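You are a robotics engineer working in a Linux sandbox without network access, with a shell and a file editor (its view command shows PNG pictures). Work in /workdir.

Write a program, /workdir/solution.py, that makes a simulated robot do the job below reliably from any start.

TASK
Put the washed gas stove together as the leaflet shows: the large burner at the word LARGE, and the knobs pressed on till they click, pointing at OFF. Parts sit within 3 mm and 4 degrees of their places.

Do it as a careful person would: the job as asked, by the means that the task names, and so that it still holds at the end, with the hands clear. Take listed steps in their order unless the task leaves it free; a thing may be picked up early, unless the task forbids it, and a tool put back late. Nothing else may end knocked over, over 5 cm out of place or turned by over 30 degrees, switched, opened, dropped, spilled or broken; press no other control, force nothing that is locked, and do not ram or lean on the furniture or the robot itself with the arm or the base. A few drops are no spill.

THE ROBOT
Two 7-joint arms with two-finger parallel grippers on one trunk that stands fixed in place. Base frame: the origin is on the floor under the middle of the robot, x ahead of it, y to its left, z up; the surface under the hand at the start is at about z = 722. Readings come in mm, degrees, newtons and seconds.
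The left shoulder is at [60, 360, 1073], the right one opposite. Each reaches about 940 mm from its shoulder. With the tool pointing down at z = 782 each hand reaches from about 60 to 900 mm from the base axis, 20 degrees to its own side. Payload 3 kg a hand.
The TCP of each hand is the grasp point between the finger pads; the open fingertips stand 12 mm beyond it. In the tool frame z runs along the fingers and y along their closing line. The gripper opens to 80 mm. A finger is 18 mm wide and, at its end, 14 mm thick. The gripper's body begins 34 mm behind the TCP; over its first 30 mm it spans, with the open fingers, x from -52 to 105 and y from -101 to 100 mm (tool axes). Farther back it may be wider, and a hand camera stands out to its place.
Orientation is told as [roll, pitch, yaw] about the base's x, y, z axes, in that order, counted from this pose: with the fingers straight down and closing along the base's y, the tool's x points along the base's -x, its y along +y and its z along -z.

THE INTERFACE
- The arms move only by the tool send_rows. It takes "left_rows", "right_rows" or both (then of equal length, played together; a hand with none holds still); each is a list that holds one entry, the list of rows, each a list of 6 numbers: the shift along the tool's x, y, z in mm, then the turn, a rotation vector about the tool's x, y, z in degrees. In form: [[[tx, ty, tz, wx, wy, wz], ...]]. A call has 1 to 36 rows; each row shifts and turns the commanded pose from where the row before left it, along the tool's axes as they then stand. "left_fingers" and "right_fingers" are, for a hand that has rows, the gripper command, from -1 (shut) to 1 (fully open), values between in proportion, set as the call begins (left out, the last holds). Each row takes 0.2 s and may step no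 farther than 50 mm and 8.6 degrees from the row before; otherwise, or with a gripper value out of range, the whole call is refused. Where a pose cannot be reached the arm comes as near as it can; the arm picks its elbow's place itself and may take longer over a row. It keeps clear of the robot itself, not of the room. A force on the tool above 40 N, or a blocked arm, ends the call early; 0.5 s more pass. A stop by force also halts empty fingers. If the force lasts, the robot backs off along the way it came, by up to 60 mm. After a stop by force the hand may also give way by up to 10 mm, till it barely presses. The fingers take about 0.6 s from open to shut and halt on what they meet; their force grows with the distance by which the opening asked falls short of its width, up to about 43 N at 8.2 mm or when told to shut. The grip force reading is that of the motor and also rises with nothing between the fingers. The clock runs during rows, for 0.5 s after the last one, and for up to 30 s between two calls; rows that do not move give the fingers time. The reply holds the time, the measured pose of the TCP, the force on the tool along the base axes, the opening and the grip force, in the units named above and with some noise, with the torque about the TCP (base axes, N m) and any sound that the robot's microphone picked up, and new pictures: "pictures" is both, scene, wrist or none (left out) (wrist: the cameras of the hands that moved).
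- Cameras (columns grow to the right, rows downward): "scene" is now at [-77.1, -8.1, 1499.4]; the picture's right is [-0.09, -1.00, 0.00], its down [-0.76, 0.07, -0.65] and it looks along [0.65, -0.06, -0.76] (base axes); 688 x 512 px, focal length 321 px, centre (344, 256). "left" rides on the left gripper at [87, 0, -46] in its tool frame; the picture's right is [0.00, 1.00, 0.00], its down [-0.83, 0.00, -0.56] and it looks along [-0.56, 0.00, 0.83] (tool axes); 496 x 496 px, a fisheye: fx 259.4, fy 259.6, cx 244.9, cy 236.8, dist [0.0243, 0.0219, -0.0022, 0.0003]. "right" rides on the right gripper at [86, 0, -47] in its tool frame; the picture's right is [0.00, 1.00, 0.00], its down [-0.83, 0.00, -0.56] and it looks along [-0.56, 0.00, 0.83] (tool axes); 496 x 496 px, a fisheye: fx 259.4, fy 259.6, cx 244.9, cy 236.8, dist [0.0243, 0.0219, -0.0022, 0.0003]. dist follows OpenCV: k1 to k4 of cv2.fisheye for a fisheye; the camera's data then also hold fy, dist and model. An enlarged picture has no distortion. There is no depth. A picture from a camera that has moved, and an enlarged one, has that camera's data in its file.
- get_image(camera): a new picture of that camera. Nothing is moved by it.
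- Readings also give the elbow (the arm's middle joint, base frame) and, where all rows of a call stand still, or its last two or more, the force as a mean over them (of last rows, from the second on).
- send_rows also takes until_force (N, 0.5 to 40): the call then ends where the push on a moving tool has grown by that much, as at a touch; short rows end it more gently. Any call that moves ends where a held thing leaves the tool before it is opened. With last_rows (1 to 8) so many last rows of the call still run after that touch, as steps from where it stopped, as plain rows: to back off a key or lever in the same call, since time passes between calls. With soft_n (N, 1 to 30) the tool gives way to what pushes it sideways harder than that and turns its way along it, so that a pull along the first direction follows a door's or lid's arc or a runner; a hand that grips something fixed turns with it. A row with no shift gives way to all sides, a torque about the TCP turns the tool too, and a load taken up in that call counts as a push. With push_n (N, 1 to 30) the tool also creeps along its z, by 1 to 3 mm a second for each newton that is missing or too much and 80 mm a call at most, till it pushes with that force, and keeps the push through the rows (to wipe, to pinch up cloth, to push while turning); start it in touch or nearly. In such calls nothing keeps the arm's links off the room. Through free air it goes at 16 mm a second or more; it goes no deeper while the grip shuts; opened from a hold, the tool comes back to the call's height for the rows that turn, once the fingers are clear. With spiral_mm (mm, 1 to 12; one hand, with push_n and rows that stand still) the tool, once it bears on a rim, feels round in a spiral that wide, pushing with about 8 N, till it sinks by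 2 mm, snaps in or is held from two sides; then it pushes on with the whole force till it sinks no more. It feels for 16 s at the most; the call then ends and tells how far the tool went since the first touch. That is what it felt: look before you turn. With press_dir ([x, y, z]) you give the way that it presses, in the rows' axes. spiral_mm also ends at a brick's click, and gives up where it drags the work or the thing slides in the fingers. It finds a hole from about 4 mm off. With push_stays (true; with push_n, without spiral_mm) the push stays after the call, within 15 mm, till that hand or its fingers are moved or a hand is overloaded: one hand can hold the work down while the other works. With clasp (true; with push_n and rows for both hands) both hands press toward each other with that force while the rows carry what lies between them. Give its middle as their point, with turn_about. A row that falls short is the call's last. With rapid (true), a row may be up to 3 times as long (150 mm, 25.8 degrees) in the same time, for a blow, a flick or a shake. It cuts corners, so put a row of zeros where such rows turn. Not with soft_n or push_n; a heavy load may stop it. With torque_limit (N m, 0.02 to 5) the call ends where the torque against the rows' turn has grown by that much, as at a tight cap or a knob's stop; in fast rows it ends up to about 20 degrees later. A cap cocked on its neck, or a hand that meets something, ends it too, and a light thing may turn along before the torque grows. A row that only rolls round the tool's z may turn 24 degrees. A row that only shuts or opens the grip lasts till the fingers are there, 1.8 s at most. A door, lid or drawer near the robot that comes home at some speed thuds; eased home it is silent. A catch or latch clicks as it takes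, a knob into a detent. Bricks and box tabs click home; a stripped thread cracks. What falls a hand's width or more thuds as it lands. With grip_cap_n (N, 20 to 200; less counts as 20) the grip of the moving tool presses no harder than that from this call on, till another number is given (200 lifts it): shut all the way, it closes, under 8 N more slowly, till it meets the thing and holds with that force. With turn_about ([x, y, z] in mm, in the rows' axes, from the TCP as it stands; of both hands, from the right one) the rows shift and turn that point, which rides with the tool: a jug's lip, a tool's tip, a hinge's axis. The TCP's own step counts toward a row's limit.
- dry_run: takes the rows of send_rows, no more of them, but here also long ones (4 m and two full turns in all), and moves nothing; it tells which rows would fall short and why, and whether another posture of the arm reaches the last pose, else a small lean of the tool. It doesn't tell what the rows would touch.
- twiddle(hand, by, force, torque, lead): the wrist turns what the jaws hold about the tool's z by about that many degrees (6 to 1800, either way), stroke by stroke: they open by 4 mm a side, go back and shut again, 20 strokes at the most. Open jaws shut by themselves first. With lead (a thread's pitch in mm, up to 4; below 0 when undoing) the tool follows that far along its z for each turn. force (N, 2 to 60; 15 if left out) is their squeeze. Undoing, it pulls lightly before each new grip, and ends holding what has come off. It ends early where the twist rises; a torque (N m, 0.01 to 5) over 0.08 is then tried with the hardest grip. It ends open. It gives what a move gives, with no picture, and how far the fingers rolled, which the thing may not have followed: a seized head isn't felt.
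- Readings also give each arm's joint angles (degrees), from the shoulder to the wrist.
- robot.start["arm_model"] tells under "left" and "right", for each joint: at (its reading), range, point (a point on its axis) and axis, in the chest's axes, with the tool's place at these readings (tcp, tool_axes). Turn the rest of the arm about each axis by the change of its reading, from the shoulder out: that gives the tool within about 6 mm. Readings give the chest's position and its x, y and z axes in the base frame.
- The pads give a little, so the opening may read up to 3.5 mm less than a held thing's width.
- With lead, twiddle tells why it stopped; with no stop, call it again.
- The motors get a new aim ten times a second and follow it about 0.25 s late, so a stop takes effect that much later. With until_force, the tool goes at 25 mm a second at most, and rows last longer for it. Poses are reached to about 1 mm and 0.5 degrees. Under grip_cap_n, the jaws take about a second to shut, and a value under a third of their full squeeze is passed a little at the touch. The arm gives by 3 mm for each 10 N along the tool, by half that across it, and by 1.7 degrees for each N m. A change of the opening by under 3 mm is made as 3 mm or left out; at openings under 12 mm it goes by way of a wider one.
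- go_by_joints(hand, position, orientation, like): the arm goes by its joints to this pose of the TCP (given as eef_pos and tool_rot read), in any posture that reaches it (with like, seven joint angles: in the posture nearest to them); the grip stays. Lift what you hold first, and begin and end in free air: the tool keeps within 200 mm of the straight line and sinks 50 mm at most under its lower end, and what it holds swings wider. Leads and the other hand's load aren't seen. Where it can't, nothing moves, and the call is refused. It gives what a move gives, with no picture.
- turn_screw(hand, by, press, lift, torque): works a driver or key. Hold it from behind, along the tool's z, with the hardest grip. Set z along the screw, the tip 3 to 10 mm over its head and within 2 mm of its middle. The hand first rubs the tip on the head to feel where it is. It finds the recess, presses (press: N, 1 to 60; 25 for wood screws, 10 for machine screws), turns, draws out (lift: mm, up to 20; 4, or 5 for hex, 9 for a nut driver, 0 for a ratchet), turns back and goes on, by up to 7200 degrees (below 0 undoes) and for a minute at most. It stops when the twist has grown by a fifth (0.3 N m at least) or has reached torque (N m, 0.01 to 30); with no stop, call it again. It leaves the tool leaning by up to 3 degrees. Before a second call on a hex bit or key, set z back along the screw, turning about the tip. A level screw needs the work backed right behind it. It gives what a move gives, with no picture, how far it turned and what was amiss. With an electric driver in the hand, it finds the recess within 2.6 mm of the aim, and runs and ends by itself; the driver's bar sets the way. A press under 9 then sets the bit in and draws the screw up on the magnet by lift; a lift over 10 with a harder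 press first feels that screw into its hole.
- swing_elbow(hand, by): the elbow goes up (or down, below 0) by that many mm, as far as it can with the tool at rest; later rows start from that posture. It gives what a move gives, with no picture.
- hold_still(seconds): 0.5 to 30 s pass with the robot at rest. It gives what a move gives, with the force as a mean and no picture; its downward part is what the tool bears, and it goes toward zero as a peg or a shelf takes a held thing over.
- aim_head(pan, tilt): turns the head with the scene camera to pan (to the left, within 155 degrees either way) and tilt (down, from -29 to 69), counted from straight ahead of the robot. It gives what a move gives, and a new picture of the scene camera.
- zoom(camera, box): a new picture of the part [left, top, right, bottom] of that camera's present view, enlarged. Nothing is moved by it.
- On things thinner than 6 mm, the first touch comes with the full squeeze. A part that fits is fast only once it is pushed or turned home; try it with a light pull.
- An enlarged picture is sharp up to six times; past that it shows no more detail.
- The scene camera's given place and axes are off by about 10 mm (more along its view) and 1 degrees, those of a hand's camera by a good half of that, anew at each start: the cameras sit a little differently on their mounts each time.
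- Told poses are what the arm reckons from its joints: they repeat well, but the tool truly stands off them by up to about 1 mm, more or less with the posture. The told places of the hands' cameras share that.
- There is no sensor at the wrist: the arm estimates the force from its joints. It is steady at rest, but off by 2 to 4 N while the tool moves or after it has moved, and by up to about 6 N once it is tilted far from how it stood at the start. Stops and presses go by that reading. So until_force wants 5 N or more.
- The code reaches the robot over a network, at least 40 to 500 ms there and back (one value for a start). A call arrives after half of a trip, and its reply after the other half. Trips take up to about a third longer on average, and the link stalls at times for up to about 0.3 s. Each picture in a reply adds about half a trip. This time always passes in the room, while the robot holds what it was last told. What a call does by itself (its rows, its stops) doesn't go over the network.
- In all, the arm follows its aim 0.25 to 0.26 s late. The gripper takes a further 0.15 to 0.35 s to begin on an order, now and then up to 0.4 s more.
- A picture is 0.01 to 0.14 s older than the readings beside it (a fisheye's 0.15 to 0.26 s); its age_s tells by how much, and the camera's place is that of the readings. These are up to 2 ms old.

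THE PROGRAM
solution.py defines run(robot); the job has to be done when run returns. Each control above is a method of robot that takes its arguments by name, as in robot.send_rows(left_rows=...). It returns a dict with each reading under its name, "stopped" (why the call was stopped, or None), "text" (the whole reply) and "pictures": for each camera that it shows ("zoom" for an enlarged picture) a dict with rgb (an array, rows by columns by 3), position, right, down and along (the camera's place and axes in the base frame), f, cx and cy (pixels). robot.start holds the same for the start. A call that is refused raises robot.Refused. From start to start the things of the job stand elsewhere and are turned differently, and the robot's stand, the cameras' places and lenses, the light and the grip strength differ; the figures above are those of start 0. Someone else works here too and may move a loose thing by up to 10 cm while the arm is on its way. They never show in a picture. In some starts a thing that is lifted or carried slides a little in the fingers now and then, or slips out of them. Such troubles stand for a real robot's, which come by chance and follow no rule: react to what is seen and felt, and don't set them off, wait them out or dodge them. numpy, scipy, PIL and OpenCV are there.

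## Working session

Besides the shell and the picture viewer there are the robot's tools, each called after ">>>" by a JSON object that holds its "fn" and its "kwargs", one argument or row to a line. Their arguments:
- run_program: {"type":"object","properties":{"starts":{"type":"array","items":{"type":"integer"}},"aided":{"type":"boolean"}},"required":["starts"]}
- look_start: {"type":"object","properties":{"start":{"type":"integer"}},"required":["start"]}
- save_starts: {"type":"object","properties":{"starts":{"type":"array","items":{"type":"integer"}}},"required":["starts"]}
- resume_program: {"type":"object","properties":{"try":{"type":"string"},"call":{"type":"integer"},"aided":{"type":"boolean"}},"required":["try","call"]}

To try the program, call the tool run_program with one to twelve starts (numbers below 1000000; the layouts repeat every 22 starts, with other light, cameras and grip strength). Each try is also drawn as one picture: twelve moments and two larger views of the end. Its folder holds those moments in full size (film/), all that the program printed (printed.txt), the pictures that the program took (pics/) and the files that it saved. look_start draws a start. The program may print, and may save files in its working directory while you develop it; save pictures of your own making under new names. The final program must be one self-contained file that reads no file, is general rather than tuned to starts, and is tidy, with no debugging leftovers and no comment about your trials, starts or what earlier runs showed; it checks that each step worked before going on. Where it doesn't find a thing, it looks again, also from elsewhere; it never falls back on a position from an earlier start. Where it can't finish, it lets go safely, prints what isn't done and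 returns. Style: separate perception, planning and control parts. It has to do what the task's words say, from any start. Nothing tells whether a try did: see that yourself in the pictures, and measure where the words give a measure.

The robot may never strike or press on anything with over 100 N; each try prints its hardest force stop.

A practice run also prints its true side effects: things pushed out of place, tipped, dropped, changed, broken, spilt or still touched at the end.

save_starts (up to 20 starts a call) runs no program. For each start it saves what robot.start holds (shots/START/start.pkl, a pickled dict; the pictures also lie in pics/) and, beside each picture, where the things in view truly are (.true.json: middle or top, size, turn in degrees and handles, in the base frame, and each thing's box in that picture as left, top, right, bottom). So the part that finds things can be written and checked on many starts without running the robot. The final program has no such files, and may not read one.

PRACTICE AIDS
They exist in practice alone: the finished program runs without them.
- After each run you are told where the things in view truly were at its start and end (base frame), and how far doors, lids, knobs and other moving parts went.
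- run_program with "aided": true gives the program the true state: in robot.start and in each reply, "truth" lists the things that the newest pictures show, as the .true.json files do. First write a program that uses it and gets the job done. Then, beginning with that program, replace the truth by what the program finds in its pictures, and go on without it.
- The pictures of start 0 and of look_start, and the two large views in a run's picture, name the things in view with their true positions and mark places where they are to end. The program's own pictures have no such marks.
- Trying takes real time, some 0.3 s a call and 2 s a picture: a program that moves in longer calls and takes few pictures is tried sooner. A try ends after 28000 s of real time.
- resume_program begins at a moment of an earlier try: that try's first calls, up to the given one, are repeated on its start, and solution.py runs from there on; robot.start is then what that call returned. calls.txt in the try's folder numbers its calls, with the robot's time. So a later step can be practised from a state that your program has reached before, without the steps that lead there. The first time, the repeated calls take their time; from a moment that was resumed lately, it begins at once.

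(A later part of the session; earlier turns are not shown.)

```bash
cd /workdir && cat src/c_view.py src/d_scene.py
```

```text
# ======================================================================================
# Perception
# ======================================================================================


class View:
    """A picture with its camera's geometry and the parts of the hand that block it."""

    def __init__(self, picture, mount_error=np.eye(4), blinds=()):
        axes = np.array([picture["right"], picture["down"], picture["along"]], float).T
        self.told_pose = shift(*picture["position"])
        self.told_pose[:3, :3] = Rotation.from_matrix(axes).as_matrix()
        self.pose = self.told_pose @ mount_error
        self.blinds = list(blinds)
        self.bend = picture.get("dist")
        self.focal = np.array([picture["f"], picture.get("fy", picture["f"])], float)
        self.centre = np.array([picture["cx"], picture["cy"]], float) - 0.5
        self.image = cv2.GaussianBlur(np.asarray(picture["rgb"], np.float32), (0, 0), 0.8)
        self.size = np.array(self.image.shape[1::-1])
        self.light = np.percentile(self.image[::4, ::4], 75)
        self.edge_fields = {}

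    @property
    def eye(self):
        return self.pose[:3, 3]

    def project(self, points, camera=None):
        local = transform(inverse(self.pose if camera is None else camera), points)
        if self.bend is None:
            return self.centre + self.focal * local[..., :2] / np.maximum(local[..., 2:], 1e-3)
        angle = np.arctan2(length(local[..., :2]), local[..., 2])
        radius = angle * np.polyval([*self.bend[::-1], 1], angle ** 2)
        return self.centre + self.focal * unit(local[..., :2]) * radius[..., None]

    def shows(self, pixels, border=3):
        within = ((pixels >= border) & (pixels <= self.size - 1 - border)).all(-1)
        if self.bend is None:
            return within
        return within & (length(pixels - self.centre) < 1.05 * self.focal[0])

    def sees(self, points, solids=()):
        """Which points lie in the picture with nothing before them."""
        slack = 0.4 / length(points - self.eye)
        free = first_hit([*self.blinds, *solids], self.eye, points) > 1 - slack
        return free & self.shows(self.project(points))

    def sample(self, pixels, image=None):
        pixels = np.asarray(pixels, np.float32)
        return cv2.remap(self.image if image is None else image, pixels, None, cv2.INTER_LINEAR)

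    def edges(self, blur):
        blur = round(2 * blur) / 2
        if blur not in self.edge_fields:
            self.edge_fields[blur] = edge_field(self.image, blur)
        return self.edge_fields[blur]

    def colours(self, points):
        return self.sample(self.project(points)[None])[0]


def plane_grid(pose, half_x, half_y, step):
    """Points on the x-y plane of a pose, in rows of equal y."""
    xs, ys = np.meshgrid(span(half_x, step), span(half_y, step))
    return transform(pose, np.stack([xs, ys, np.zeros_like(xs)], -1))


def edge_field(image, blur):
    """An image's edges as vectors of doubled angle, spread over so many pixels."""
    across, down = cv2.Sobel(image, cv2.CV_32F, 1, 0) / 8, cv2.Sobel(image, cv2.CV_32F, 0, 1) / 8
    xx, yy, xy = (across ** 2).sum(-1), (down ** 2).sum(-1), (across * down).sum(-1)
    grain = max(1.5, 2.5 * np.sqrt(np.median(xx + yy)))
    thin = cv2.Canny((across * 32).astype(np.int16), (down * 32).astype(np.int16),
                     16 * grain, 24 * grain, L2gradient=True) > 0
    vectors = np.dstack([xx - yy, 2 * xy]) * (thin / (xx + yy + grain ** 2))[..., None]
    return cv2.GaussianBlur(vectors.astype(np.float32), (0, 0), blur) * np.float32(2.5 * blur)


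@dataclass
class Sighting:
    """A shape laid over a picture, with the edges that were found for it."""
    view: View
    pose: np.ndarray
    agreement: float = 0.0      # the share of the shape's edge points that met an edge
    points: np.ndarray = field(default_factory=lambda: np.zeros((0, 3)))
    pixels: np.ndarray = field(default_factory=lambda: np.zeros((0, 2)))
    normals: np.ndarray = field(default_factory=lambda: np.zeros((0, 2)))
    clarity: float = 0.0        # how strong the picture's edges are along the shape's

    @property
    def merit(self):
        return self.agreement + self.clarity


def visible_edges(view, shape, pose, cover):
    """The shape's edge points and tangents, in its own frame, that the view can see."""
    placed = shape.moved(pose)
    keep = view.sees(placed.points, [*placed.solids, *cover])
    if shape.black:
        aside = 0.7 * unit(np.cross(placed.points - view.eye, placed.tangents))
        sides = [placed.points + aside, placed.points - aside]
        keep &= np.any([np.isinf(first_hit(placed.solids, view.eye, side)) for side in sides], axis=0)
    return shape.points[keep], shape.tangents[keep]


def drawn(view, pose, points, tangents):
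    """The pixels of edge points and the edges' normals in the picture."""
    pixels = view.project(transform(pose, points))
    along = unit(view.project(transform(pose, points + 0.1 * tangents)) - pixels)
    return pixels, along[:, ::-1] * [1, -1]


def pixels_per_mm(view, point):
    aside = unit(np.cross(point - view.eye, view.pose[:3, 1]))
    return length(view.project(point + aside) - view.project(point))


def sweep(view, shape, poses, offsets, step, cover):
    """Shifts each pose by every offset; gives its best fit to the edges as (score, pose)."""
    edges = view.edges(np.clip(0.6 * step * pixels_per_mm(view, place_of(poses[0])), 1, 12))
    found = []
    for pose in poses:
        points, tangents = visible_edges(view, shape, pose, cover)
        if len(points) < 12:
            continue
        every = len(points) // 150 + 1
        points, tangents = points[::every], tangents[::every]
        nx, ny = drawn(view, pose, points, tangents)[1].T
        values = view.sample(view.project(transform(pose, points) + offsets[:, None]), edges)
        scores = np.minimum(values[..., 0] * (nx * nx - ny * ny) + values[..., 1] * 2 * nx * ny, 1).mean(1)
        found.append((scores.max(), shift(*offsets[scores.argmax()]) @ pose))
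    return sorted(found, key=lambda entry: -entry[0])


def nearest_edges(view, pixels, normals, reach):
    """For each pixel, how far along its normal the nearest clear edge lies, and if there is one."""
    steps = span(reach + 1.5, 0.5)
    line = pixels[:, None] + steps[:, None] * normals[:, None]
    along = (normals[:, ::-1] * [1, -1])[:, None]
    colours = np.mean([view.sample(line + side * along) for side in (-1.5, 0, 1.5)], axis=0)
    slope = length(colours[:, 3:] - colours[:, :-3]) / 1.5
    before, here, after = slope[:, :-2], slope[:, 1:-1], slope[:, 2:]
    peak = (here >= before) & (here > after) & (here > 1.5)
    offsets = steps[2:-3] + 0.25 + 0.25 * (before - after) / np.minimum(before - 2 * here + after, -1e-6)
    merit = peak * here / (here + 10) * np.exp(-0.5 * (steps[2:-3] / (0.7 * reach)) ** 2)
    rows, best = np.arange(len(pixels)), merit.argmax(1)
    return np.where(peak[rows, best], offsets[rows, best], 0), peak[rows, best]


def refine(view, shape, pose, slack, cover=(), prior=None):
    """Lays the shape onto the picture's edges.

    The slack tells how far the pose may stray from the prior along and about its own axes.
    """
    prior = pose if prior is None else prior
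    stiffness = np.diag(1 / np.maximum(slack, 1e-3) ** 2)
    for reach in (6, 4, 3, 2, 2):
        if reach >= 4:
            points, tangents = visible_edges(view, shape, pose, cover)
        if len(points) < 12:
            return Sighting(view, pose)
        pixels, normals = drawn(view, pose, points, tangents)
        offsets, found = nearest_edges(view, pixels, normals, reach)
        moves = [view.project(transform(nudged(pose, 0.1 * change), points)) - pixels for change in np.eye(6)]
        slopes = 10 * (np.array(moves) * normals).sum(-1).T
        back = inverse(pose) @ prior
        pull = stiffness @ np.r_[place_of(back), turn_vector(back)]
        change = np.zeros(6)
        for _ in range(5):
            weights = found / (1 + ((offsets - slopes @ change) / (0.35 * reach)) ** 2) ** 2
            weighted = slopes.T * weights
            change = np.linalg.solve(weighted @ slopes + stiffness, weighted @ offsets + pull)
        pose = nudged(pose, change)
    tolerance = max(0.8, 0.35 * pixels_per_mm(view, place_of(pose)))
    good = found & (np.abs(offsets - slopes @ change) < tolerance)
    matches = pixels + offsets[:, None] * normals
    return Sighting(view, pose, good.mean(), points[good], matches[good], normals[good])


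def lattice(axes, halves, steps):
    """All offsets along the axes, up to half a range either way."""
    spans = [span(half, step) for half, step in zip(halves, steps)]
    return np.stack(np.meshgrid(*spans), -1).reshape(-1, len(spans)) @ np.array(axes)


def locate(view, shape, guesses, scope, slack, cover=(), depth=0.0, plane=(X, Y)):
    """Finds a shape near one of the guessed poses.

    It is sought within scope along the plane's axes, and within depth along the line of sight.
    """
    middle = place_of(guesses[0])
    axes = [*plane, unit(middle - view.eye)]
    finest = 1.5 / pixels_per_mm(view, middle)
    stretch = 0.7 * length(middle - view.eye) / length(shape.points - shape.points.mean(0)).max()
    stretch = max(stretch, 1.5)
    step = max(scope / 10, finest)
    while True:
        offsets = lattice(axes, (scope, scope, depth), (step, step, step * stretch))
        found = sweep(view, shape, guesses, offsets, step, cover)[:3]
        if not found:
            return Sighting(view, guesses[0])
        guesses = [pose for _, pose in found]
        if step <= finest:
            sightings = [replace(refine(view, shape, pose, slack, cover), clarity=score) for score, pose in found]
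            return max(sightings, key=lambda seen: seen.merit)
        scope, depth = min(scope, 3 * step), min(depth, step * stretch)
        step = max(step / 3, finest)


def redness(colours):
    red, green, blue = np.moveaxis(colours, -1, 0)
    return (red - green - np.abs(green - blue)) / (red + green + 20)


def spot_stove(view):
    """The rough pose of the stove from its red top, or None."""
    step = 4.0
    grid = plane_grid(shift(600, 0, ROUGH_TABLE_HEIGHT + STOVE_HEIGHT), 550, 900, step)
    red = (redness(view.sample(view.project(grid))) > 0.12).astype(np.uint8)
    red = cv2.morphologyEx(red, cv2.MORPH_OPEN, np.ones((5, 5), np.uint8))
    count, labels, stats, _ = cv2.connectedComponentsWithStats(red)
    if count < 2:
        return None
    top = grid[labels == 1 + stats[1:, cv2.CC_STAT_AREA].argmax()]
    middle, sides, angle = cv2.minAreaRect(top[:, :2].astype(np.float32))
    if np.abs(np.sort(sides) / (2 * STOVE_HALF) - 1).max() > 0.2:
        return None
    return level_pose((*middle, top[0, 2]), wrapped(angle + 90 * (sides[0] > sides[1]), 180))


def adjust(sightings, stove):
    """The stove's pose and each camera's error on its mount that explain all sightings of the stove.

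    Each arm may stand a little off its told poses.
    """
    def unpack(values):
        pose = nudged(stove, [*values[:3], 0, 0, values[3]])
        return pose, dict(zip(sightings, values[4:].reshape(-1, 9)))

    def misfit(values):
        pose, errors = unpack(values)
        terms = [values[:4] / [100, 100, 15, 10]]
        for hand, error in errors.items():
            terms.append(error / [6, 6, 8, 0.6, 0.6, 0.6, 0.4, 0.4, 0.2])
            for seen in sightings[hand]:
                camera = shift(*error[6:]) @ nudged(seen.view.told_pose, error[:6])
                points = transform(pose, seen.points)
                off = ((seen.view.project(points, camera) - seen.pixels) * seen.normals).sum(1)
                terms.append(off / (0.06 * pixels_per_mm(seen.view, points.mean(0)) + 0.08) / np.sqrt(len(off)))
        return np.concatenate(terms)

    pose, errors = unpack(least_squares(misfit, np.zeros(4 + 9 * len(sightings)), method="lm").x)
    return pose, {hand: nudged(np.eye(4), error[:6]) for hand, error in errors.items()}


def likeness(first, second):
    first, second = first - first.mean(), second - second.mean()
    return (first * second).sum() / max(np.sqrt((first ** 2).sum() * (second ** 2).sum()), 1e-9)


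def find_large_burner(view, stove):
    """The burner whose word is unlike the two that read SMALL, or None if the words aren't clear."""
    words = []
    for word in BURNER_WORDS:
        pixels = view.project(plane_grid(stove @ word, 14, 38, 0.5))
        if not view.shows(pixels).all():
            return None
        green = view.sample(pixels)[..., 1]
        words.append(cv2.GaussianBlur(green, (0, 0), 1.5) - cv2.GaussianBlur(green, (0, 0), 5))
    alike = [cv2.matchTemplate(words[odd - 1], words[odd - 2][8:-8, 8:-8], cv2.TM_CCOEFF_NORMED).max()
             for odd in range(3)]
    _, second, best = np.sort(alike)
    return int(np.argmax(alike)) if best > 0.7 and best - second > 0.15 else None


def find_leaflet(views, stove):
    """The leaning sheet behind the stove: the plane on which two views agree about its red pictures."""
    def sheet(distance, yaw):
        return stove @ level_pose((distance, 0, -STOVE_HEIGHT), yaw) @ turn(Y * (LEAFLET_LEAN - 90))

    def prints(pose):
        grid = plane_grid(pose @ shift(100), 90, 450, 6)
        return [view.sample(view.project(grid), red) for view, red in zip(views, reds)]

    reds = [cv2.GaussianBlur(np.clip(redness(view.image) - 0.04, 0, 0.1), (0, 0), 1.5) for view in views]
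    planes = [sheet(distance, yaw) for distance in range(220, 500, 5) for yaw in span(16, 2)]
    pose = max(planes, key=lambda plane: likeness(*prints(plane)))
    if likeness(*prints(pose)) < 0.5:
        return None
    printed = np.minimum(np.max(prints(pose), axis=0).mean(1), 0.01)
    filling = np.convolve(printed, np.ones(65), "same")
    middle = span(450, 6)[filling > 0.995 * filling.max()].mean()
    return LEAFLET.moved(pose @ shift(y=middle))


def colour_doubt(view, kind, pose):
    """How much the colours of its upper faces speak against a part at this pose; glare may brighten black."""
    red, green, blue = np.median(view.colours(transform(pose, circle(*kind.face, 8)[0])), axis=0)
    yellow, bright = (green - blue) / (green + blue + 10), (red + green + blue) / (3 * view.light)
    if (yellow > 0.22) != (kind.colour == "brass") or red > 1.7 * green + 10:
        return np.inf
    return 0.35 * {"brass": False, "black": bright > 0.44, "steel": bright < 0.3}[kind.colour]


def circle_votes(edges, radius):
    """How well a circle of that many pixels about each pixel runs along edges."""
    xs, ys = np.meshgrid(span(radius + 2, 1), span(radius + 2, 1))
    weights = np.exp(-(np.hypot(xs, ys) - radius) ** 2)
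    doubled = np.exp(2j * np.arctan2(ys, xs)) * weights / weights.sum()
    return cv2.filter2D(edges[..., 0], -1, doubled.real) + cv2.filter2D(edges[..., 1], -1, doubled.imag)


def spot_circles(view, floor):
    """Each kind with the poses on a level floor at which the view shows its circles."""
    step = np.clip((view.eye[2] - floor) / 180, 1.2, 2)
    grid = plane_grid(shift(*view.eye[:2], floor), 220 * step, 220 * step, step)
    fields = {}
    for kind in KINDS:
        votes = 0
        for radius, level in kind.circles:
            if level not in fields:
                pixels = view.project(grid + Z * level)
                fields[level] = edge_field(view.sample(pixels), 1.0) * view.shows(pixels)[..., None]
            votes = votes + circle_votes(fields[level], radius / step) / len(kind.circles)
        for place in grid[(votes > 0.3) & (votes == cv2.dilate(votes, np.ones((15, 15))))]:
            yield kind, shift(*place)


def shown_share(view, kind, pose, cover):
    return view.sees(transform(pose, circle(*kind.circles[0], 6)[0]), cover).mean()


def spot_parts(view, world):
    """The loose parts that stand upright in the view, as (merit, kind, pose)."""
    fixed, cover = world.obstacles(*world.loose_parts()), world.furniture()
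    for floor in (world.table, world.stove[2, 3]):
        for kind, pose in spot_circles(view, floor):
            sharpness, doubt = min(pixels_per_mm(view, place_of(pose)), 1), colour_doubt(view, kind, pose)
            if (abs(world.floor_under(place_of(pose)) - floor) > 1 or sharpness < 0.5 or doubt > 1
                    or shown_share(view, kind, pose, cover) < 0.5
                    or clearance(transform(pose, kind.skin), fixed) < -2):
                continue
            guesses = [pose @ turn(Z * yaw) for yaw in np.arange(0, kind.symmetry or 1, 10)]
            seen = locate(view, kind.shape, guesses, 4, (10, 10, 0, 0, 0, 10 * bool(kind.symmetry)), cover)
            if seen.merit - doubt > 1.0:
                yield seen.merit - doubt + sharpness + 0.1 * len(kind.circles), kind, seen.pose


def overlap(part, other):
    return (apart(part.pose, other.pose) < 15
            or clearance(transform(part.pose, part.kind.skin), other.solids()) < -2)


def in_plain_sight(view, world, part):
    steep = unit(view.eye - place_of(part.pose))[2] > 0.6
    return steep and shown_share(view, part.kind, part.pose, world.cover(part.pose, part)) > 0.7


def take_stock(views, world):
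    """Brings the places of the loose parts up to date; gives those that the views show."""
    found = []
    for _, kind, pose in sorted((entry for view in views for entry in spot_parts(view, world)),
                                key=lambda entry: -entry[0]):
        if not any(overlap(Part(kind, pose), thing) for thing in found):
            found.append(Part(kind, pose))
    unseen, seen = world.loose_parts(), []
    for part in unseen:
        part.lost = part.lost or any(in_plain_sight(view, world, part) for view in views)
    for moved in (False, True):
        for thing in list(found):
            alike = [part for part in unseen if part.kind is thing.kind
                     and (part.lost if moved else part.pose is not None and apart(part.pose, thing.pose) < 15)]
            if alike:
                part = min(alike, key=lambda one: np.inf if one.pose is None else apart(one.pose, thing.pose))
                part.pose, part.lost = thing.pose, False
                found.remove(thing)
                unseen.remove(part)
                seen.append(part)
    return seen


def fit_held(view, kind, tool, hold):
    """Fits a part in the fingers, where it may have slid along the pads and turned between them."""
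    pose = tool @ inverse(hold)
    closing = tool[:3, 1]
    plane = closing, unit(np.cross(closing, place_of(pose) - view.eye))
    shape = kind.shape.moved(inverse(hold))
    best = None
    for scope, swivel in ((3, 4), (14, 36)):
        guesses = [tool @ turn(Y * angle) for angle in span(swivel, 4)]
        seen = locate(view, shape, guesses, scope, (3, 1, 3, 1, 5, 1), depth=scope, plane=plane)
        best = seen if best is None or seen.merit > best.merit else best
        if best.merit > 1.15:
            break
    return replace(best, pose=best.pose @ inverse(hold))


def fit_guide(view, world, seat, held):
    """Fits the thing that guides a part into its seat; gives the seat's pose by it."""
    pose = world.stove @ seat.guide_local
    cover = [solid.moved(held.pose) for solid in held.kind.shape.solids]
    if seat.guide is SOCKET or seat.kind is SUPPORT:
        cover += world.cover(pose, held)
    seen = locate(view, seat.guide, [pose], 4, (3, 3, 0.2, 0, 0, 0), cover)
    return replace(seen, pose=seen.pose @ inverse(seat.guide_local) @ seat.local)


def fit_resting(view, world, part):
    """Fits a part near its last pose; it may have come to rest askew."""
    kind, cover = part.kind, world.cover(part.pose, part)
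    slack = (3, 3, 1, 2, 2, 5 * bool(kind.symmetry))
    seen = locate(view, kind.shape, [part.pose], 4, slack, cover)
    if seen.merit > 1.1:
        return seen
    guesses = [part.pose @ turn(lean) for lean in lattice((X, Y), (12, 12), (6, 6))]
    return max(seen, locate(view, kind.shape, guesses, 14, slack, cover, depth=12), key=lambda one: one.merit)


def sits_in(seen, world, seat):
    miss = inverse(world.stove @ seat.local) @ seen.pose
    turned = wrapped(yaw_of(miss), seat.kind.symmetry) if seat.kind.symmetry else 0
    return (seen.merit > 0.7 and length(miss[:2, 3]) < 3.5 and abs(miss[2, 3]) < 2.5
            and tilt_of(miss) < 3 and abs(turned) < 3)
```

```bash
cd /workdir && cat src/e_plan.py
```

```text
# ======================================================================================
# Planning
# ======================================================================================

UPPER_ARM, FOREARM, WRIST_OFFSET, WRIST_TO_TCP = 326.6, 392.8, 88.0, 207.0
ARM_RADIUS = 52.0
EASY_REACH = 330.0, 750.0
PITCHES = 0, 10, 18, 24, 29, 33, 37, 42
CARRY_MARGIN = 18.0
HAND_SKIN = np.vstack([solid.skin(12) for solid in (*HAND_BODY, Drum(46, -160, -106, bore=40))])
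HAND_SKIN = HAND_SKIN[(HAND_SKIN[:, 2] > -72) | (length(HAND_SKIN[:, :2]) > 45)]


def tool_pose(place, yaw, pitch=0.0):
    """A pose of the tool pointing down; the pitch swings its fingers toward its camera's side."""
    return level_pose(place, yaw) @ turn(Y * pitch) @ TOOL_DOWN


def raised(pose, by):
    return shift(z=by) @ pose


def at_height(pose, height):
    return raised(pose, height - pose[2, 3])


def bearing(hand, place):
    return heading(place - SHOULDERS[hand])


def twist(hand, pose):
    """How far the last joint stands from the middle of its range."""
    return wrapped(yaw_of(pose @ TOOL_DOWN) - bearing(hand, place_of(pose)) + 45 * SIDES[hand])


def wrist_of(hand, pose):
    flange = transform(pose, -WRIST_TO_TCP * Z)
    inward = SHOULDERS[hand] - flange
    return flange + WRIST_OFFSET * unit(inward - (inward @ pose[:3, 2]) * pose[:3, 2])


def spare_reach(hand, pose):
    """By how much the arm falls short of being stretched; below 0 if it can't take the pose."""
    stretch = length(wrist_of(hand, pose) - SHOULDERS[hand])
    if abs(twist(hand, pose)) > 150 or stretch < 225:
        return -np.inf
    return UPPER_ARM + FOREARM - stretch


def between(hand, start, end, shares):
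    """Poses along a straight move that skirts the shoulder and turns the way the last joint allows."""
    def values(pose):
        yaw = twist(hand, pose) + bearing(hand, place_of(pose)) - 45 * SIDES[hand]
        return np.r_[place_of(pose), yaw, turn_vector(turn(-Z * yaw) @ pose @ TOOL_DOWN)]

    first, last = values(start), values(end)
    mixes = first + np.outer(shares, last - first)
    shoulder = SHOULDERS[hand][:2]
    nearest = min(EASY_REACH[0], length(first[:2] - shoulder), length(last[:2] - shoulder))
    outward = mixes[:, :2] - shoulder
    mixes[:, :2] = shoulder + unit(outward) * np.maximum(length(outward), nearest)[:, None]
    return [level_pose(mix[:3], mix[3]) @ turn(mix[4:]) @ TOOL_DOWN for mix in mixes]


def swing(hand, start, end):
    """The angle through which the tool turns on a straight move."""
    poses = between(hand, start, end, np.linspace(0, 1, 5))
    return sum(length(turn_vector(inverse(one) @ two)) for one, two in zip(poses, poses[1:]))


def viewpoints(hand, mount, target, yaw, pitch, distance, slant):
    """Poses whose camera sees the target from a distance, slanted from the vertical.

    Each asks less of the wrist than the one before.
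    """
    wanted = twist(hand, tool_pose(target, yaw))
    for limit, share in ((140, 1.0), (115, 0.5), (80, 0.0)):
        allowed = yaw + np.clip(wanted, -limit, limit) - wanted
        pose = tool_pose(np.zeros(3), allowed, pitch * share)
        eye = target + distance * transform(turn(Z * allowed) @ turn(-Y * slant), Z)
        pose = shift(*eye - place_of(pose @ mount)) @ pose
        outward = direction(bearing(hand, place_of(pose)))
        options = (shift(*outward * by) @ pose for by in sorted(span(600, 10), key=abs))
        yield next((option for option in options if 25 < spare_reach(hand, option) < 460), pose)


def in_the_open(world, hand, pose):
    """The pose shifted to where the hand can turn: within easy reach, and away from the leaflet."""
    distance = length((place_of(pose) - SHOULDERS[hand])[:2])
    pose = shift(*direction(bearing(hand, place_of(pose))) * (np.clip(distance, *EASY_REACH) - distance)) @ pose
    back, _, height = transform(inverse(world.stove), place_of(pose))
    return shift(*-max(back - 210, 0) * world.stove[:3, 0]) @ pose if height < 220 else pose


def route(world, hand, start, end, height):
    """Waypoints from start to end that keep the tool at least at this height while it travels."""
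    first, last = (at_height(pose, max(pose[2, 3], height)) for pose in (start, end))
    detour = [in_the_open(world, hand, pose) for pose in (first, last)] if swing(hand, first, last) > 6 else []
    waypoints = [end]
    for pose in reversed([first, *detour, last]):
        if not any(np.allclose(pose[:3, :3], other[:3, :3], atol=0.02)
                   and length(place_of(pose) - place_of(other)) < 6 for other in (start, waypoints[0])):
            waypoints.insert(0, pose)
    return waypoints


@dataclass
class Plan:
    """How one hand takes a part to its seat, or to a place from which it can get there."""
    hand: str
    part: Part
    hold: np.ndarray            # the tool's pose in the part's frame
    opening: float              # of the fingers as they come down
    cost: float
    goal: np.ndarray = None
    seat: Seat = None
    manner: str = "carry"       # or "hook" or "pinch", by which the part is dragged


def finger_drop(pitch):
    """How far the lowest corner of the fingers lies under the TCP."""
    return direction(pitch)[:2] @ (FINGERTIP, 9)


def carrying_holds(kind, pitch, outward):
    height = Z * (kind.grip_floor + finger_drop(pitch))
    if kind is SUPPORT:
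        return [tool_pose(direction(prong) * 48 + height, prong + flip, pitch)
                for prong in range(0, 360, 90) for flip in (0, 180)]
    return [tool_pose(height, yaw, pitch) for yaw in ((0, 180) if kind is KNOB else outward + np.arange(0, 360, 15))]


def pinching_holds(kind, pitch, outward):
    """Holds on the near side of a small round part that lies too far out."""
    if kind not in (*BASES, *RINGS, *CAPS):
        return []
    height = Z * (kind.height - 14 + finger_drop(pitch))
    return [tool_pose(height - direction(yaw) * (11 + kind.radius / 4), yaw + 180, pitch)
            for yaw in outward + span(30, 7.5)]


def hooking_holds(kind, pitch, outward):
    """Holds with one finger of the open hand inside the near rim of a part that lies too far out."""
    if kind not in (PAN, SUPPORT, *RINGS):
        return []
    radius, height = (2, 10) if kind in RINGS else (kind.radius - 17, 4.5)
    return [tool_pose(Z * (height + finger_drop(pitch)) - direction(outward + aside) * radius, outward + 180, pitch)
            @ shift(y=side * (FULL_OPENING / 2 + 7)) for aside in span(15, 15) for side in (-1, 1)]


@functools.cache
def finger_skin(opening):
    return np.vstack([box.skin(5) for box in finger_boxes(opening)])


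def awkwardness(world, hand, tool, opening, obstacles, own):
    """What speaks against a pose of the tool at a part; infinite if it is out of reach or would touch something."""
    spare = min(spare_reach(hand, raised(tool, by)) for by in (0, 140))
    pitch = tilt_of(tool @ TOOL_DOWN)
    sideways = abs(np.cross(direction(bearing(hand, place_of(tool))), tool[:3, 2])[2])
    if spare < 1.5 or sideways > 0.42:
        return np.inf
    fingers = clearance(transform(tool, finger_skin(opening)), obstacles, 10)
    if fingers < -1:
        return np.inf
    wrist = wrist_of(hand, tool)
    arm = wrist + np.outer((0, 60, 120, 180), unit(SHOULDERS[hand] - wrist))
    body = transform(tool, HAND_SKIN)
    room = min(clearance(body, obstacles + own, 20), body[:, 2].min() - world.table,
               clearance(arm, obstacles, ARM_RADIUS + 20) - ARM_RADIUS)
    if room < 6:
        return np.inf
    return (pitch + 30 * sideways + max(25 - spare, 0) + 2 * (20 - room) + 2 * (10 - fingers)
            + abs(twist(hand, tool)) / 25)


def pickups(world, part, holds):
    """The ways to get at a part with one of these holds, the best first."""
    opening = min(part.kind.grip_width + 18, FULL_OPENING)
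    obstacles, own, plans = world.obstacles(part), part.solids(), []
    if holds is hooking_holds:
        opening, obstacles, own = FULL_OPENING, obstacles + own, []
    for hand in SIDES:
        outward = bearing(hand, place_of(part.pose)) - yaw_of(part.pose)
        for pitch in PITCHES:
            options = [Plan(hand, part, hold, opening,
                            awkwardness(world, hand, part.pose @ hold, opening, obstacles, own))
                       for hold in holds(part.kind, pitch, outward)]
            options = sorted((plan for plan in options if plan.cost < np.inf), key=lambda plan: plan.cost)
            plans += options[:4 if part.kind.symmetry else 2]
    return sorted(plans, key=lambda plan: plan.cost)


def delivery(world, plan, pose, obstacles):
    """The plan with its goal at this pose, turned as suits the hand best."""
    kind = plan.part.kind
    own = Part(kind, pose).solids()
    goals = [pose @ turn(Z * yaw) for yaw in np.arange(0, 360, kind.symmetry or 20)]
    costs = [awkwardness(world, plan.hand, goal @ plan.hold, plan.opening, obstacles, own)
             + abs(twist(plan.hand, goal @ plan.hold) - twist(plan.hand, plan.part.pose @ plan.hold)) / 40
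             if spare_reach(plan.hand, goal @ plan.hold) > 10 else np.inf for goal in goals]
    return replace(plan, cost=plan.cost + min(costs), goal=goals[np.argmin(costs)])


def direct_plans(world, options, seat):
    """The best ways to take a part to a seat in one go."""
    plans = []
    for option in options:
        if len(plans) >= 2 and option.cost > plans[0].cost:
            break
        plan = delivery(world, option, world.stove @ seat.local, world.obstacles(option.part))
        if plan.cost < np.inf:
            plans = sorted([*plans, replace(plan, seat=seat)], key=lambda one: one.cost)
    return plans


def free_spots(world, part):
    """Poses on the table or on the stove's top where the part can stand with room around it."""
    kind, obstacles = part.kind, world.obstacles(part)
    for place in plane_grid(world.stove, 300, 660, 30).reshape(-1, 3):
        place[2] = world.floor_under(place)
        if place[2] > world.table:
            inside = (STOVE_HALF - np.abs(transform(inverse(world.stove), place)[:2])).min() - 8
            near = obstacles[len(STOVE_BODY):]
        else:
            inside, near = cv2.pointPolygonTest(world.extent, place[:2], True), obstacles
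        if inside > kind.radius and clearance(place[None] + 5 * Z, near, 200) > kind.radius + 20:
            yield shift(*place)


def relay_plans(world, options, seat):
    """Ways to set a part down where the other hand, or a better hold, can take it on to the seat."""
    if not options:
        return
    part, target = options[0].part, world.stove @ seat.local
    shoulders = [SHOULDERS[options[0].hand], SHOULDERS["left" if target[1, 3] > 0 else "right"]]

    def stretch(spot):
        return max(abs(length((place_of(spot) - shoulder)[:2]) - 550) for shoulder in shoulders)

    for spot in sorted(free_spots(world, part), key=stretch)[:60:3]:
        ahead = replace(world, parts=world.others(part))
        if direct_plans(ahead, pickups(ahead, Part(part.kind, spot), carrying_holds), seat):
            plans = [delivery(world, option, spot, ahead.obstacles()) for option in options[:6]]
            yield from sorted((plan for plan in plans if plan.cost < np.inf), key=lambda plan: plan.cost)[:2]


def dragging_plans(world, part):
    """Ways to pull a part over the table toward a hand that can't lift it where it lies."""
    obstacles, plans = world.obstacles(part), []
    for manner, holds in (("hook", hooking_holds), ("pinch", pinching_holds)):
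        for plan in pickups(world, part, holds):
            inward = bearing(plan.hand, place_of(part.pose)) + 180
            for aside in span(30, 30) if manner == "pinch" else (0,):
                goals = [shift(*direction(inward + aside) * distance) @ part.pose for distance in range(10, 140, 10)]
                goals = list(itertools.takewhile(
                    lambda goal: clearance(transform(goal, part.kind.skin), obstacles) > 12
                    and awkwardness(world, plan.hand, goal @ plan.hold, plan.opening, obstacles, []) < np.inf, goals))
                if goals:
                    cost = plan.cost + abs(aside) - 8 * len(goals)
                    plans.append(replace(plan, cost=cost, goal=goals[-1], manner=manner))
    return sorted(plans, key=lambda plan: plan.cost)


def next_moves(world, seats):
    """Plans that bring the step forward, the best first."""
    parts = [part for part in world.loose_parts() if not part.lost and any(seat.kind is part.kind for seat in seats)]
    options = {part: pickups(world, part, carrying_holds) for part in parts}
    pairs = {(part, seat): direct_plans(world, options[part], seat)
             for part in parts for seat in seats if seat.kind is part.kind}

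    def cost(pair):
        if pair not in pairs:
            return 2000
        return pairs[pair][0].cost if pairs[pair] else 400

    matchings = [list(zip(order, places)) for order in itertools.permutations(parts)
                 for places in itertools.permutations(seats)]
    matching = min(matchings, key=lambda matching: sum(map(cost, matching)))
    matching = sorted((pair for pair in matching if pair in pairs), key=cost)
    for pair in matching:
        yield from pairs[pair][:3]
    for part, seat in matching:
        yield from itertools.islice(relay_plans(world, options[part], seat), 4)
    for part, _ in matching:
        yield from dragging_plans(world, part)[:6]


def sighting_pose(world, plan, lens, mount, height):
    """A pose near the seat from which the camera sees both the held part and what guides it."""
    above = at_height(plan.goal, height)
    if plan.seat is None:
        return above @ plan.hold
    aside = -unit((above @ plan.hold)[:3, 0] * (1, 1, 0))
    guide = transform(world.stove @ plan.seat.guide_local, plan.seat.guide.points)
    obstacles, shares = world.obstacles(plan.part), {}
    for distance in range(0, 130, 10):
        pose = shift(*aside * distance) @ above
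        if distance and awkwardness(world, plan.hand, pose @ plan.hold, plan.opening, obstacles, []) == np.inf:
            break
        lens.pose = pose @ plan.hold @ mount
        shares[distance] = lens.sees(guide, plan.part.kind.shape.moved(pose).solids).mean() - distance / 250
    return shift(*aside * max(shares, key=shares.get)) @ above @ plan.hold
```

```bash
cd /workdir && cat src/g_control.py src/h_job.py dev/trace.py
```

```text
# ======================================================================================
# Control
# ======================================================================================

STILL = [0.0] * 6
HOVER = 65.0
ARM_GIVE = 0.3      # mm for each newton along the tool


class Setback(Exception):
    """A step didn't work out; another attempt may."""


class Arm:
    """Moves one arm and takes pictures with its camera."""

    def __init__(self, robot, hand):
        self.robot, self.hand = robot, hand
        self.reply = robot.start
        self.mount_error = np.eye(4)
        self.told_mount = inverse(self.pose) @ View(robot.start["pictures"][hand]).told_pose
        self.lens = View(robot.start["pictures"][hand])

    def reading(self, name):
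        return np.array(self.reply[f"{self.hand}_{name}"], float)

    @property
    def pose(self):
        pose = shift(*self.reading("eef_pos"))
        pose[:3, :3] = Rotation.from_euler("xyz", self.reading("tool_rot"), degrees=True).as_matrix()
        return pose @ TOOL_DOWN

    @property
    def opening(self):
        return float(self.reading("opening"))

    @property
    def mount(self):
        return self.told_mount @ self.mount_error

    def rows_through(self, poses):
        steps = [inverse(one) @ two for one, two in zip([self.pose, *poses], poses)]
        return [[float(value) for value in (*place_of(step), *turn_vector(step))] for step in steps]

    def send(self, rows, opening=None, **options):
        """Plays the rows; tells whether they ran to their end."""
        if opening is not None:
            options[f"{self.hand}_fingers"] = float(np.clip(2 * opening / FULL_OPENING - 1, -1, 1))
        for first in range(0, len(rows), 36):
            self.reply = self.robot.send_rows(**{f"{self.hand}_rows": [rows[first:first + 36]]}, **options)
            if self.reply["stopped"]:
                return False
        return True

    def eased(self, start, end, pace):
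        """A pose for each row of a straight move that starts and ends gently."""
        steps = np.array(self.rows_through(between(self.hand, start, end, np.linspace(0, 1, 25))))[1:]
        rows = len(steps) * max(length(steps[:, :3]).max() / pace, length(steps[:, 3:]).max() / 8)
        strides = np.array([0.4, *[1.0] * int(np.ceil(max(rows - 0.9, 0))), 0.4, 0.1])
        return between(self.hand, start, end, np.cumsum(strides) / strides.sum())

    def move(self, *waypoints, opening=None, pace=45.0):
        """Moves through free air."""
        legs = zip([self.pose, *waypoints], waypoints)
        poses = [pose for start, end in legs for pose in self.eased(start, end, pace)]
        if not self.send(self.rows_through(poses) + [STILL], opening):
            raise Setback(f"the {self.hand} arm was stopped: {self.reply['stopped']}")
        miss = inverse(waypoints[-1]) @ self.pose
        if length(place_of(miss)) > 6 or length(turn_vector(miss)) > 4:
            raise Setback(f"the {self.hand} arm fell short of its aim")

    def feel(self, target, force, pace):
        """Moves slowly till it arrives or meets that force; tells whether it arrived."""
        count = int(np.ceil(length(place_of(target) - place_of(self.pose)) / pace + 1e-6))
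        poses = between(self.hand, self.pose, target, np.arange(1, count + 1) / count)
        return self.send(self.rows_through(poses), until_force=force)

    def set_fingers(self, opening):
        self.send([STILL, STILL], opening)

    def can_follow(self, waypoints):
        poses = []
        for start, end in zip([self.pose, *waypoints], waypoints):
            count = int(swing(self.hand, start, end) // 45) + 1
            poses += between(self.hand, start, end, np.arange(1, count + 1) / count)
        reply = self.robot.dry_run(**{f"{self.hand}_rows": [self.rows_through(poses)[:36]]})
        return "fall short" not in reply["text"]

    def view_of(self, picture):
        view = View(picture, self.mount_error)
        tool = view.told_pose @ inverse(self.told_mount)
        boxes = HAND_BODY[:1] + finger_boxes(self.opening)
        view.blinds = [Box(-box.half - 0.8, box.half + 0.8, tool @ box.pose) for box in boxes]
        return view

    def look(self):
        return self.view_of(self.robot.get_image(camera=self.hand)["pictures"][self.hand])

    def look_at(self, points):
        """An enlarged picture that holds the points."""
        pixels = self.lens.project(points, self.pose @ self.mount)
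        low = np.clip(pixels.min(0) - 14, 0, self.lens.size - 40)
        high = np.clip(pixels.max(0) + 14, low + 40, self.lens.size)
        box = [int(value) for value in (*low, *high)]
        return self.view_of(self.robot.zoom(camera=self.hand, box=box)["pictures"]["zoom"])


class Fitter:
    """Carries out one plan: takes the part, carries it and sets it down."""

    def __init__(self, arm, world, plan):
        self.arm, self.world, self.plan = arm, world, plan
        self.part, self.kind = plan.part, plan.part.kind
        self.hold = plan.hold
        self.origin = plan.part.pose

    def holding(self):
        return abs(self.arm.opening - self.kind.grip_width + 1) < 3

    def reach_down(self):
        tool = self.part.pose @ self.hold
        if not self.arm.feel(tool, 10, 5) and self.arm.pose[2, 3] > tool[2, 3] + 2:
            raise Setback(f"the hand met something on its way down to the {self.kind.name}")

    def take(self):
        self.reach_down()
        self.arm.set_fingers(0)
        if not self.holding():
            raise Setback(f"the fingers missed the {self.kind.name}")

    def drag(self):
        self.reach_down()
        if self.plan.manner == "pinch":
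            self.arm.set_fingers(0)
        if not self.arm.feel(self.plan.goal @ self.hold, 12, 5):
            raise Setback(f"the {self.kind.name} wouldn't slide nearer")
        self.part.pose = self.plan.goal
        self.let_go()

    def carry(self):
        arm, world = self.arm, self.world
        height = world.top(self.part) + CARRY_MARGIN
        pose = sighting_pose(world, self.plan, arm.lens, arm.mount, height)
        arm.move(*route(world, arm.hand, arm.pose, pose, pose[2, 3]))
        if not self.holding():
            raise Setback(f"the {self.kind.name} slipped out of the fingers")

    def aim(self):
        """Sees how the part sits in the fingers, and gives the pose that it is to take."""
        view, seat = self.arm.look(), self.plan.seat
        held = fit_held(view, self.kind, self.arm.pose, self.hold)
        if held.merit < 0.7:
            raise Setback(f"the {self.kind.name} can't be made out in the fingers")
        self.part.pose, self.hold = held.pose, inverse(held.pose) @ self.arm.pose
        goal = self.plan.goal
        if seat:
            guide = fit_guide(view, self.world, seat, self.part)
            if guide.merit < 0.7:
                raise Setback(f"the place for the {self.kind.name} at the {seat.name} isn't clear")
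            goal = level_pose(place_of(guide.pose), yaw_of(goal))
        return goal

    def lower(self, goal):
        """Lowers the part into its place; gives how far above it the part got stuck."""
        arm, tool = self.arm, goal @ self.hold
        arm.move(at_height(tool, arm.pose[2, 3]), raised(tool, self.kind.engagement + 8), pace=20)
        arm.feel(raised(tool, 0.5), 8, 3)
        return arm.pose[2, 3] - tool[2, 3]

    def press_home(self, goal):
        """Presses the knob on and eases off; gives how far above its place it ends."""
        arm = self.arm
        arm.send([STILL] * 10, push_n=30)
        arm.send([[0, 0, -ARM_GIVE * arm.reading("wrist_force")[2] / 2, 0, 0, 0]] * 2 + [STILL])
        return arm.pose[2, 3] - (goal @ self.hold)[2, 3]

    def set_down(self):
        sighting = self.arm.pose
        for _ in range(3):
            goal = self.aim()
            excess = self.lower(goal)
            if self.kind is KNOB and self.plan.seat and excess < 10:
                excess = self.press_home(goal)
            if excess < 2.5:
                self.part.pose = goal
                return self.let_go()
            self.arm.move(at_height(self.arm.pose, sighting[2, 3]), sighting, pace=20)
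        raise Setback(f"the {self.kind.name} wouldn't go into its place")

    def let_go(self):
        self.arm.set_fingers(self.plan.opening)
        self.arm.move(raised(self.arm.pose, HOVER), pace=25)


# ======================================================================================
# The job
# ======================================================================================

# Views of the stove's panel for calibration: the left hand's yaw, pitch, distance and slant.
CALIBRATION_VIEWS = [(0, 0, 250, 22), (40, -18, 190, 42), (-60, 22, 170, 5), (-130, -10, 200, 35),
                     (-185, 20, 180, 12)]
SURVEY_TARGETS = (300, 130), (330, 440), (10, 470)
STOVE_SLACK = (20, 20, 20, 0, 0, 5)


class Job:
    def __init__(self, robot):
        self.robot = robot
        self.arms = {hand: Arm(robot, hand) for hand in SIDES}
        self.world = World()

    def park(self, arm):
        rest = tool_pose((330, 640 * SIDES[arm.hand], 1060), 0)
        if length(place_of(rest) - place_of(arm.pose)) > 20:
            arm.move(*[rest] if self.world.stove is None else self.way_to(arm, rest))

    def engage(self, hand):
        """The arm, with the other one out of its way."""
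        self.park(self.arms["left" if hand == "right" else "right"])
        return self.arms[hand]

    def face(self, arm, target, *aspect):
        for pose in viewpoints(arm.hand, arm.mount, target, *aspect):
            way = self.way_to(arm, pose)
            if arm.can_follow(way):
                return arm.move(*way, opening=FULL_OPENING)
        raise Setback(f"the {arm.hand} arm can't reach a place to look from")

    def find_stove(self):
        pan, tilt = self.robot.start["head pan, tilt"]
        for aside, lower in ((0, 0), (-15, 5), (15, 5), (0, -10)):
            reply = self.robot.aim_head(pan=pan + aside, tilt=tilt + lower)
            self.world.stove = spot_stove(View(reply["pictures"]["scene"]))
            if self.world.stove is not None:
                return
        raise Setback("the stove wasn't found")

    def apply_adjustment(self, sightings):
        self.world.stove, errors = adjust(sightings, self.world.stove)
        for hand, error in errors.items():
            self.arms[hand].mount_error = error
            for seen in sightings[hand]:
                seen.view.pose = seen.view.told_pose @ error

    def calibrate(self, arm, sightings):
        """Finds how the arm's camera sits on its mount, and with it the stove's exact pose."""
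        world, side = self.world, SIDES[arm.hand]
        middle = transform(world.stove, (-40, 0, 0))
        self.face(arm, middle, yaw_of(world.stove), 5, 330, 20)
        if not sightings:
            guesses = [world.stove @ turn(Z * yaw) for yaw in span(6, 1.5)]
            seen = locate(arm.look(), STOVE, guesses, 70, STOVE_SLACK, depth=30)
            if seen.agreement < 0.25:
                raise Setback("the stove isn't where the head saw it")
            world.stove = seen.pose
        words = arm.look_at(np.vstack([plane_grid(world.stove @ word, 20, 40, 20)[::4].reshape(-1, 3)
                                       for word in BURNER_WORDS]))
        own = sightings.setdefault(arm.hand, [])
        for yaw, pitch, distance, slant in CALIBRATION_VIEWS:
            panel = world.stove @ shift(-95)
            self.face(arm, place_of(panel), side * yaw, pitch, distance, slant)
            view = arm.look_at(transform(panel, [(x, y, 0) for x in (-30, 15) for y in (-80, 80)]))
            shape = Shape.moved(STOVE_FITTINGS, shift(95))
            seen = locate(view, shape, [panel], 20, STOVE_SLACK, depth=20)
            if seen.agreement > 0.45:
                own.append(refine(view, STOVE_FITTINGS, seen.pose @ shift(95), STOVE_SLACK))
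                self.apply_adjustment(sightings)
        if len(own) < 3:
            raise Setback(f"the {arm.hand} camera couldn't be calibrated")
        words.pose = words.told_pose @ arm.mount_error
        return words

    def overlook(self, arm, target):
        self.face(arm, target, yaw_of(self.world.stove), 10, 360, 15)
        return arm.look()

    def survey(self, arm):
        return [self.overlook(arm, transform(self.world.stove, (x, y * SIDES[arm.hand], -STOVE_HEIGHT)))
                for x, y in SURVEY_TARGETS]

    def prepare(self):
        world, sightings, surveys, large = self.world, {}, [], None
        for arm in self.arms.values():
            self.park(arm)
        self.find_stove()
        for hand in SIDES:
            arm = self.engage(hand)
            words = self.calibrate(arm, sightings)
            large = find_large_burner(words, world.stove) if large is None else large
            surveys.append(self.survey(arm))
        if large is None:
            raise Setback("the word LARGE wasn't found")
        self.steps = leaflet_steps(large)
        world.seats = sum(self.steps, [])
        world.parts = [Part(seat.kind) for seat in world.seats]
        world.leaflet = find_leaflet([views[0] for views in surveys], world.stove)
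        take_stock(sum(surveys, []), world)
        corners = [transform(part.pose, part.kind.skin) for part in world.others()]
        corners = np.vstack([*corners, transform(world.stove, STOVE_CORNERS)])
        world.extent = cv2.convexHull(corners[:, :2].astype(np.float32))

    def seek(self, part):
        """Looks for a lost part, first where it last was and then all over the table."""
        if part.pose is not None:
            arm = self.engage("left" if part.pose[1, 3] > 0 else "right")
            take_stock([self.overlook(arm, np.r_[part.pose[:2, 3], self.world.table])], self.world)
        for hand in SIDES:
            if part.lost:
                take_stock(self.survey(self.engage(hand)), self.world)

    def way_to(self, arm, pose, start=None):
        start = arm.pose if start is None else start
        return route(self.world, arm.hand, start, pose, self.world.top() + 45)

    def choose(self, seats):
        """The first plan that its arm can follow."""
        for plan in next_moves(self.world, seats):
            arm, grip = self.engage(plan.hand), plan.part.pose @ plan.hold
            onward = self.way_to(arm, plan.goal @ plan.hold, grip) if plan.manner == "carry" else [plan.goal @ plan.hold]
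            if arm.can_follow(self.way_to(arm, grip) + onward):
                return plan
        raise Setback("no part of this step is within reach")

    def approach(self, plan):
        """Brings the hand over the part; tells whether the part still lies as planned."""
        arm, part, planned = self.arms[plan.hand], plan.part, plan.part.pose
        hover = raised(planned @ plan.hold, HOVER)
        arm.move(*self.way_to(arm, hover), opening=plan.opening)
        if part not in take_stock([arm.look()], self.world):
            part.lost = True
            return False
        turned = wrapped(yaw_of(part.pose) - yaw_of(planned), part.kind.symmetry) if part.kind.symmetry else 0
        part.pose = level_pose(place_of(part.pose), yaw_of(planned) + turned)
        if apart(part.pose, planned) > 5 or abs(turned) > 6:
            return False
        arm.move(raised(part.pose @ plan.hold, HOVER))
        return True

    def advance(self, seats):
        for part in self.world.loose_parts():
            if part.lost and any(seat.kind is part.kind for seat in seats):
                self.seek(part)
        plan = self.choose(seats)
        if not self.approach(plan):
            return
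        arm, part = self.arms[plan.hand], plan.part
        fitter = Fitter(arm, self.world, plan)
        if plan.manner != "carry":
            return fitter.drag()
        try:
            fitter.take()
            fitter.carry()
            fitter.set_down()
        except Setback:
            if fitter.holding():
                raise RuntimeError("still holding")
            part.lost = True
            arm.set_fingers(plan.opening)
            raise
        if plan.seat:
            seen = fit_resting(arm.look(), self.world, part)
            if not sits_in(seen, self.world, plan.seat):
                raise RuntimeError("not seated")
            plan.seat.part = part

    def do_step(self, step):
        for _ in range(14):
            seats = [seat for seat in step if seat.part is None and (seat.below is None or seat.below.part)]
            if not seats:
                return
            try:
                self.advance(seats)
            except Setback as setback:
                print(f"Setback: {setback}.")

    def run(self):
        self.prepare()
        for step in self.steps:
            self.do_step(step)
        for arm in self.arms.values():
            self.park(arm)


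def run(robot):
    Job(robot).run()


import pickle, sys
np.set_printoptions(suppress=True,precision=1,linewidth=200,legacy='1.25')
_log=open('trace.txt','w'); _S={'t':0,'n':0,'pics':[],'truth':None}
def T(*a): print(f"{_S['t']:6.1f}",*a,file=_log,flush=True)
def _d(p): return f"{place_of(p)}{turn_vector(p)}"
class _R:
    def __init__(s,r): s.r=r; s.start=r.start; s.Refused=r.Refused
    def __getattr__(s,n):
        def f(**k):
            o=getattr(s.r,n)(**k); _S['t']=o.get('t',_S['t']); _S['truth']=o.get('truth',_S['truth'])
            if n in('send_rows','hold_still') or (n=='dry_run' and 'fall short' in o['text']):
                for l in o['text'].split('\n'):
                    if l and not l.startswith(('t:','left_','right_','chest','head','left joints','right joints')): T('   >>',l[:260])
                if o.get('stopped') or 'push_n' in k or _S.get('push'):
                    h='left' if 'left_rows' in k else 'right'; T('   at',o[h+'_eef_pos'],o[h+'_tool_rot'],'F',o[h+'_wrist_force'],'o',o[h+'_opening'])
                _S['push']='push_n' in k
            return o
        return f
def _enc(o):
    if isinstance(o,dict): return {k:_enc(v) for k,v in o.items()}
    if isinstance(o,(list,tuple)): return [_enc(v) for v in o]
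    if isinstance(o,Kind): return {'__k':o.name}
    if isinstance(o,World): return dict(__w=1,stove=o.stove,leaflet=_enc(o.leaflet),extent=o.extent,parts=[(p.kind.name,p.pose,p.lost) for p in o.parts],seats=[o.parts.index(s.part) if s.part else None for s in o.seats])
    if isinstance(o,View): return {'__c':'View',**_enc({k:v for k,v in o.__dict__.items() if k not in('image','edge_fields')})}
    if isinstance(o,Box): return {'__c':'Box',**o.__dict__}
    if isinstance(o,Part): return {'__p':_S['job'].world.parts.index(o)}
    if isinstance(o,Seat): return {'__s':_S['job'].world.seats.index(o)}
    return o
_vi=View.__init__
def _vinit(s,p,*a,**k): _vi(s,p,*a,**k); s.png=cv2.imencode('.png',np.asarray(p['rgb'],np.uint8))[1]
View.__init__=_vinit
def _wrap(name,show):
    f=globals()[name]
    def g(*a):
        _S['pics'].append((name,_S['t'],_enc(a),_S['truth'])); i=len(_S['pics'])-1
        pre=[p.pose for p in _S['job'].world.parts]; r=f(*a); T(f'#{i}',name,show(r,pre,*a)); return r
    globals()[name]=g
_m=lambda r:f'{r.agreement:.2f}+{r.clarity:.2f}'
_wrap('fit_held',lambda r,pre,v,k,tool,hold:f'{_m(r)} {_d(inverse(tool)@r.pose@hold)}')
_wrap('fit_guide',lambda r,pre,v,w,s,h:f'{_m(r)} {place_of(r.pose)-place_of(w.stove@s.local)}')
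_wrap('fit_resting',lambda r,pre,v,w,p,*a:f'{p.kind.name} {_m(r)} {_d(inverse(p.pose)@r.pose)}')
_wrap('take_stock',lambda r,pre,v,w,*a:f"{len(r)} seen; lost {[p.kind.name for p in w.parts if p.lost]} moved {[(p.kind.name,round(apart(p.pose,q))) for p,q in zip(w.parts,pre) if q is not None and apart(p.pose,q)>5]}")
_ch=Job.choose
def _choose(s,*a):
    p=_ch(s,*a); T('PLAN',p.hand,p.part.kind.name,place_of(p.part.pose),f'pitch {tilt_of(p.hold@TOOL_DOWN):.0f} cost {p.cost:.0f}',p.seat.name if p.seat else (p.manner,place_of(p.goal))); return p
Job.choose=_choose
_ji=Job.__init__
def _jinit(s,r): _S['job']=s; _ji(s,r)
Job.__init__=_jinit
_si=Setback.__init__
def _sinit(s,*a): _si(s,*a); T('SETBACK',*a)
Setback.__init__=_sinit
_run=run
def run(robot):
    try: _run(_R(robot))
    finally:
        w=_S['job'].world; T('stove',place_of(w.stove),round(yaw_of(w.stove),2))
        pickle.dump(_S['pics'],open('calls.pkl','wb'))
```

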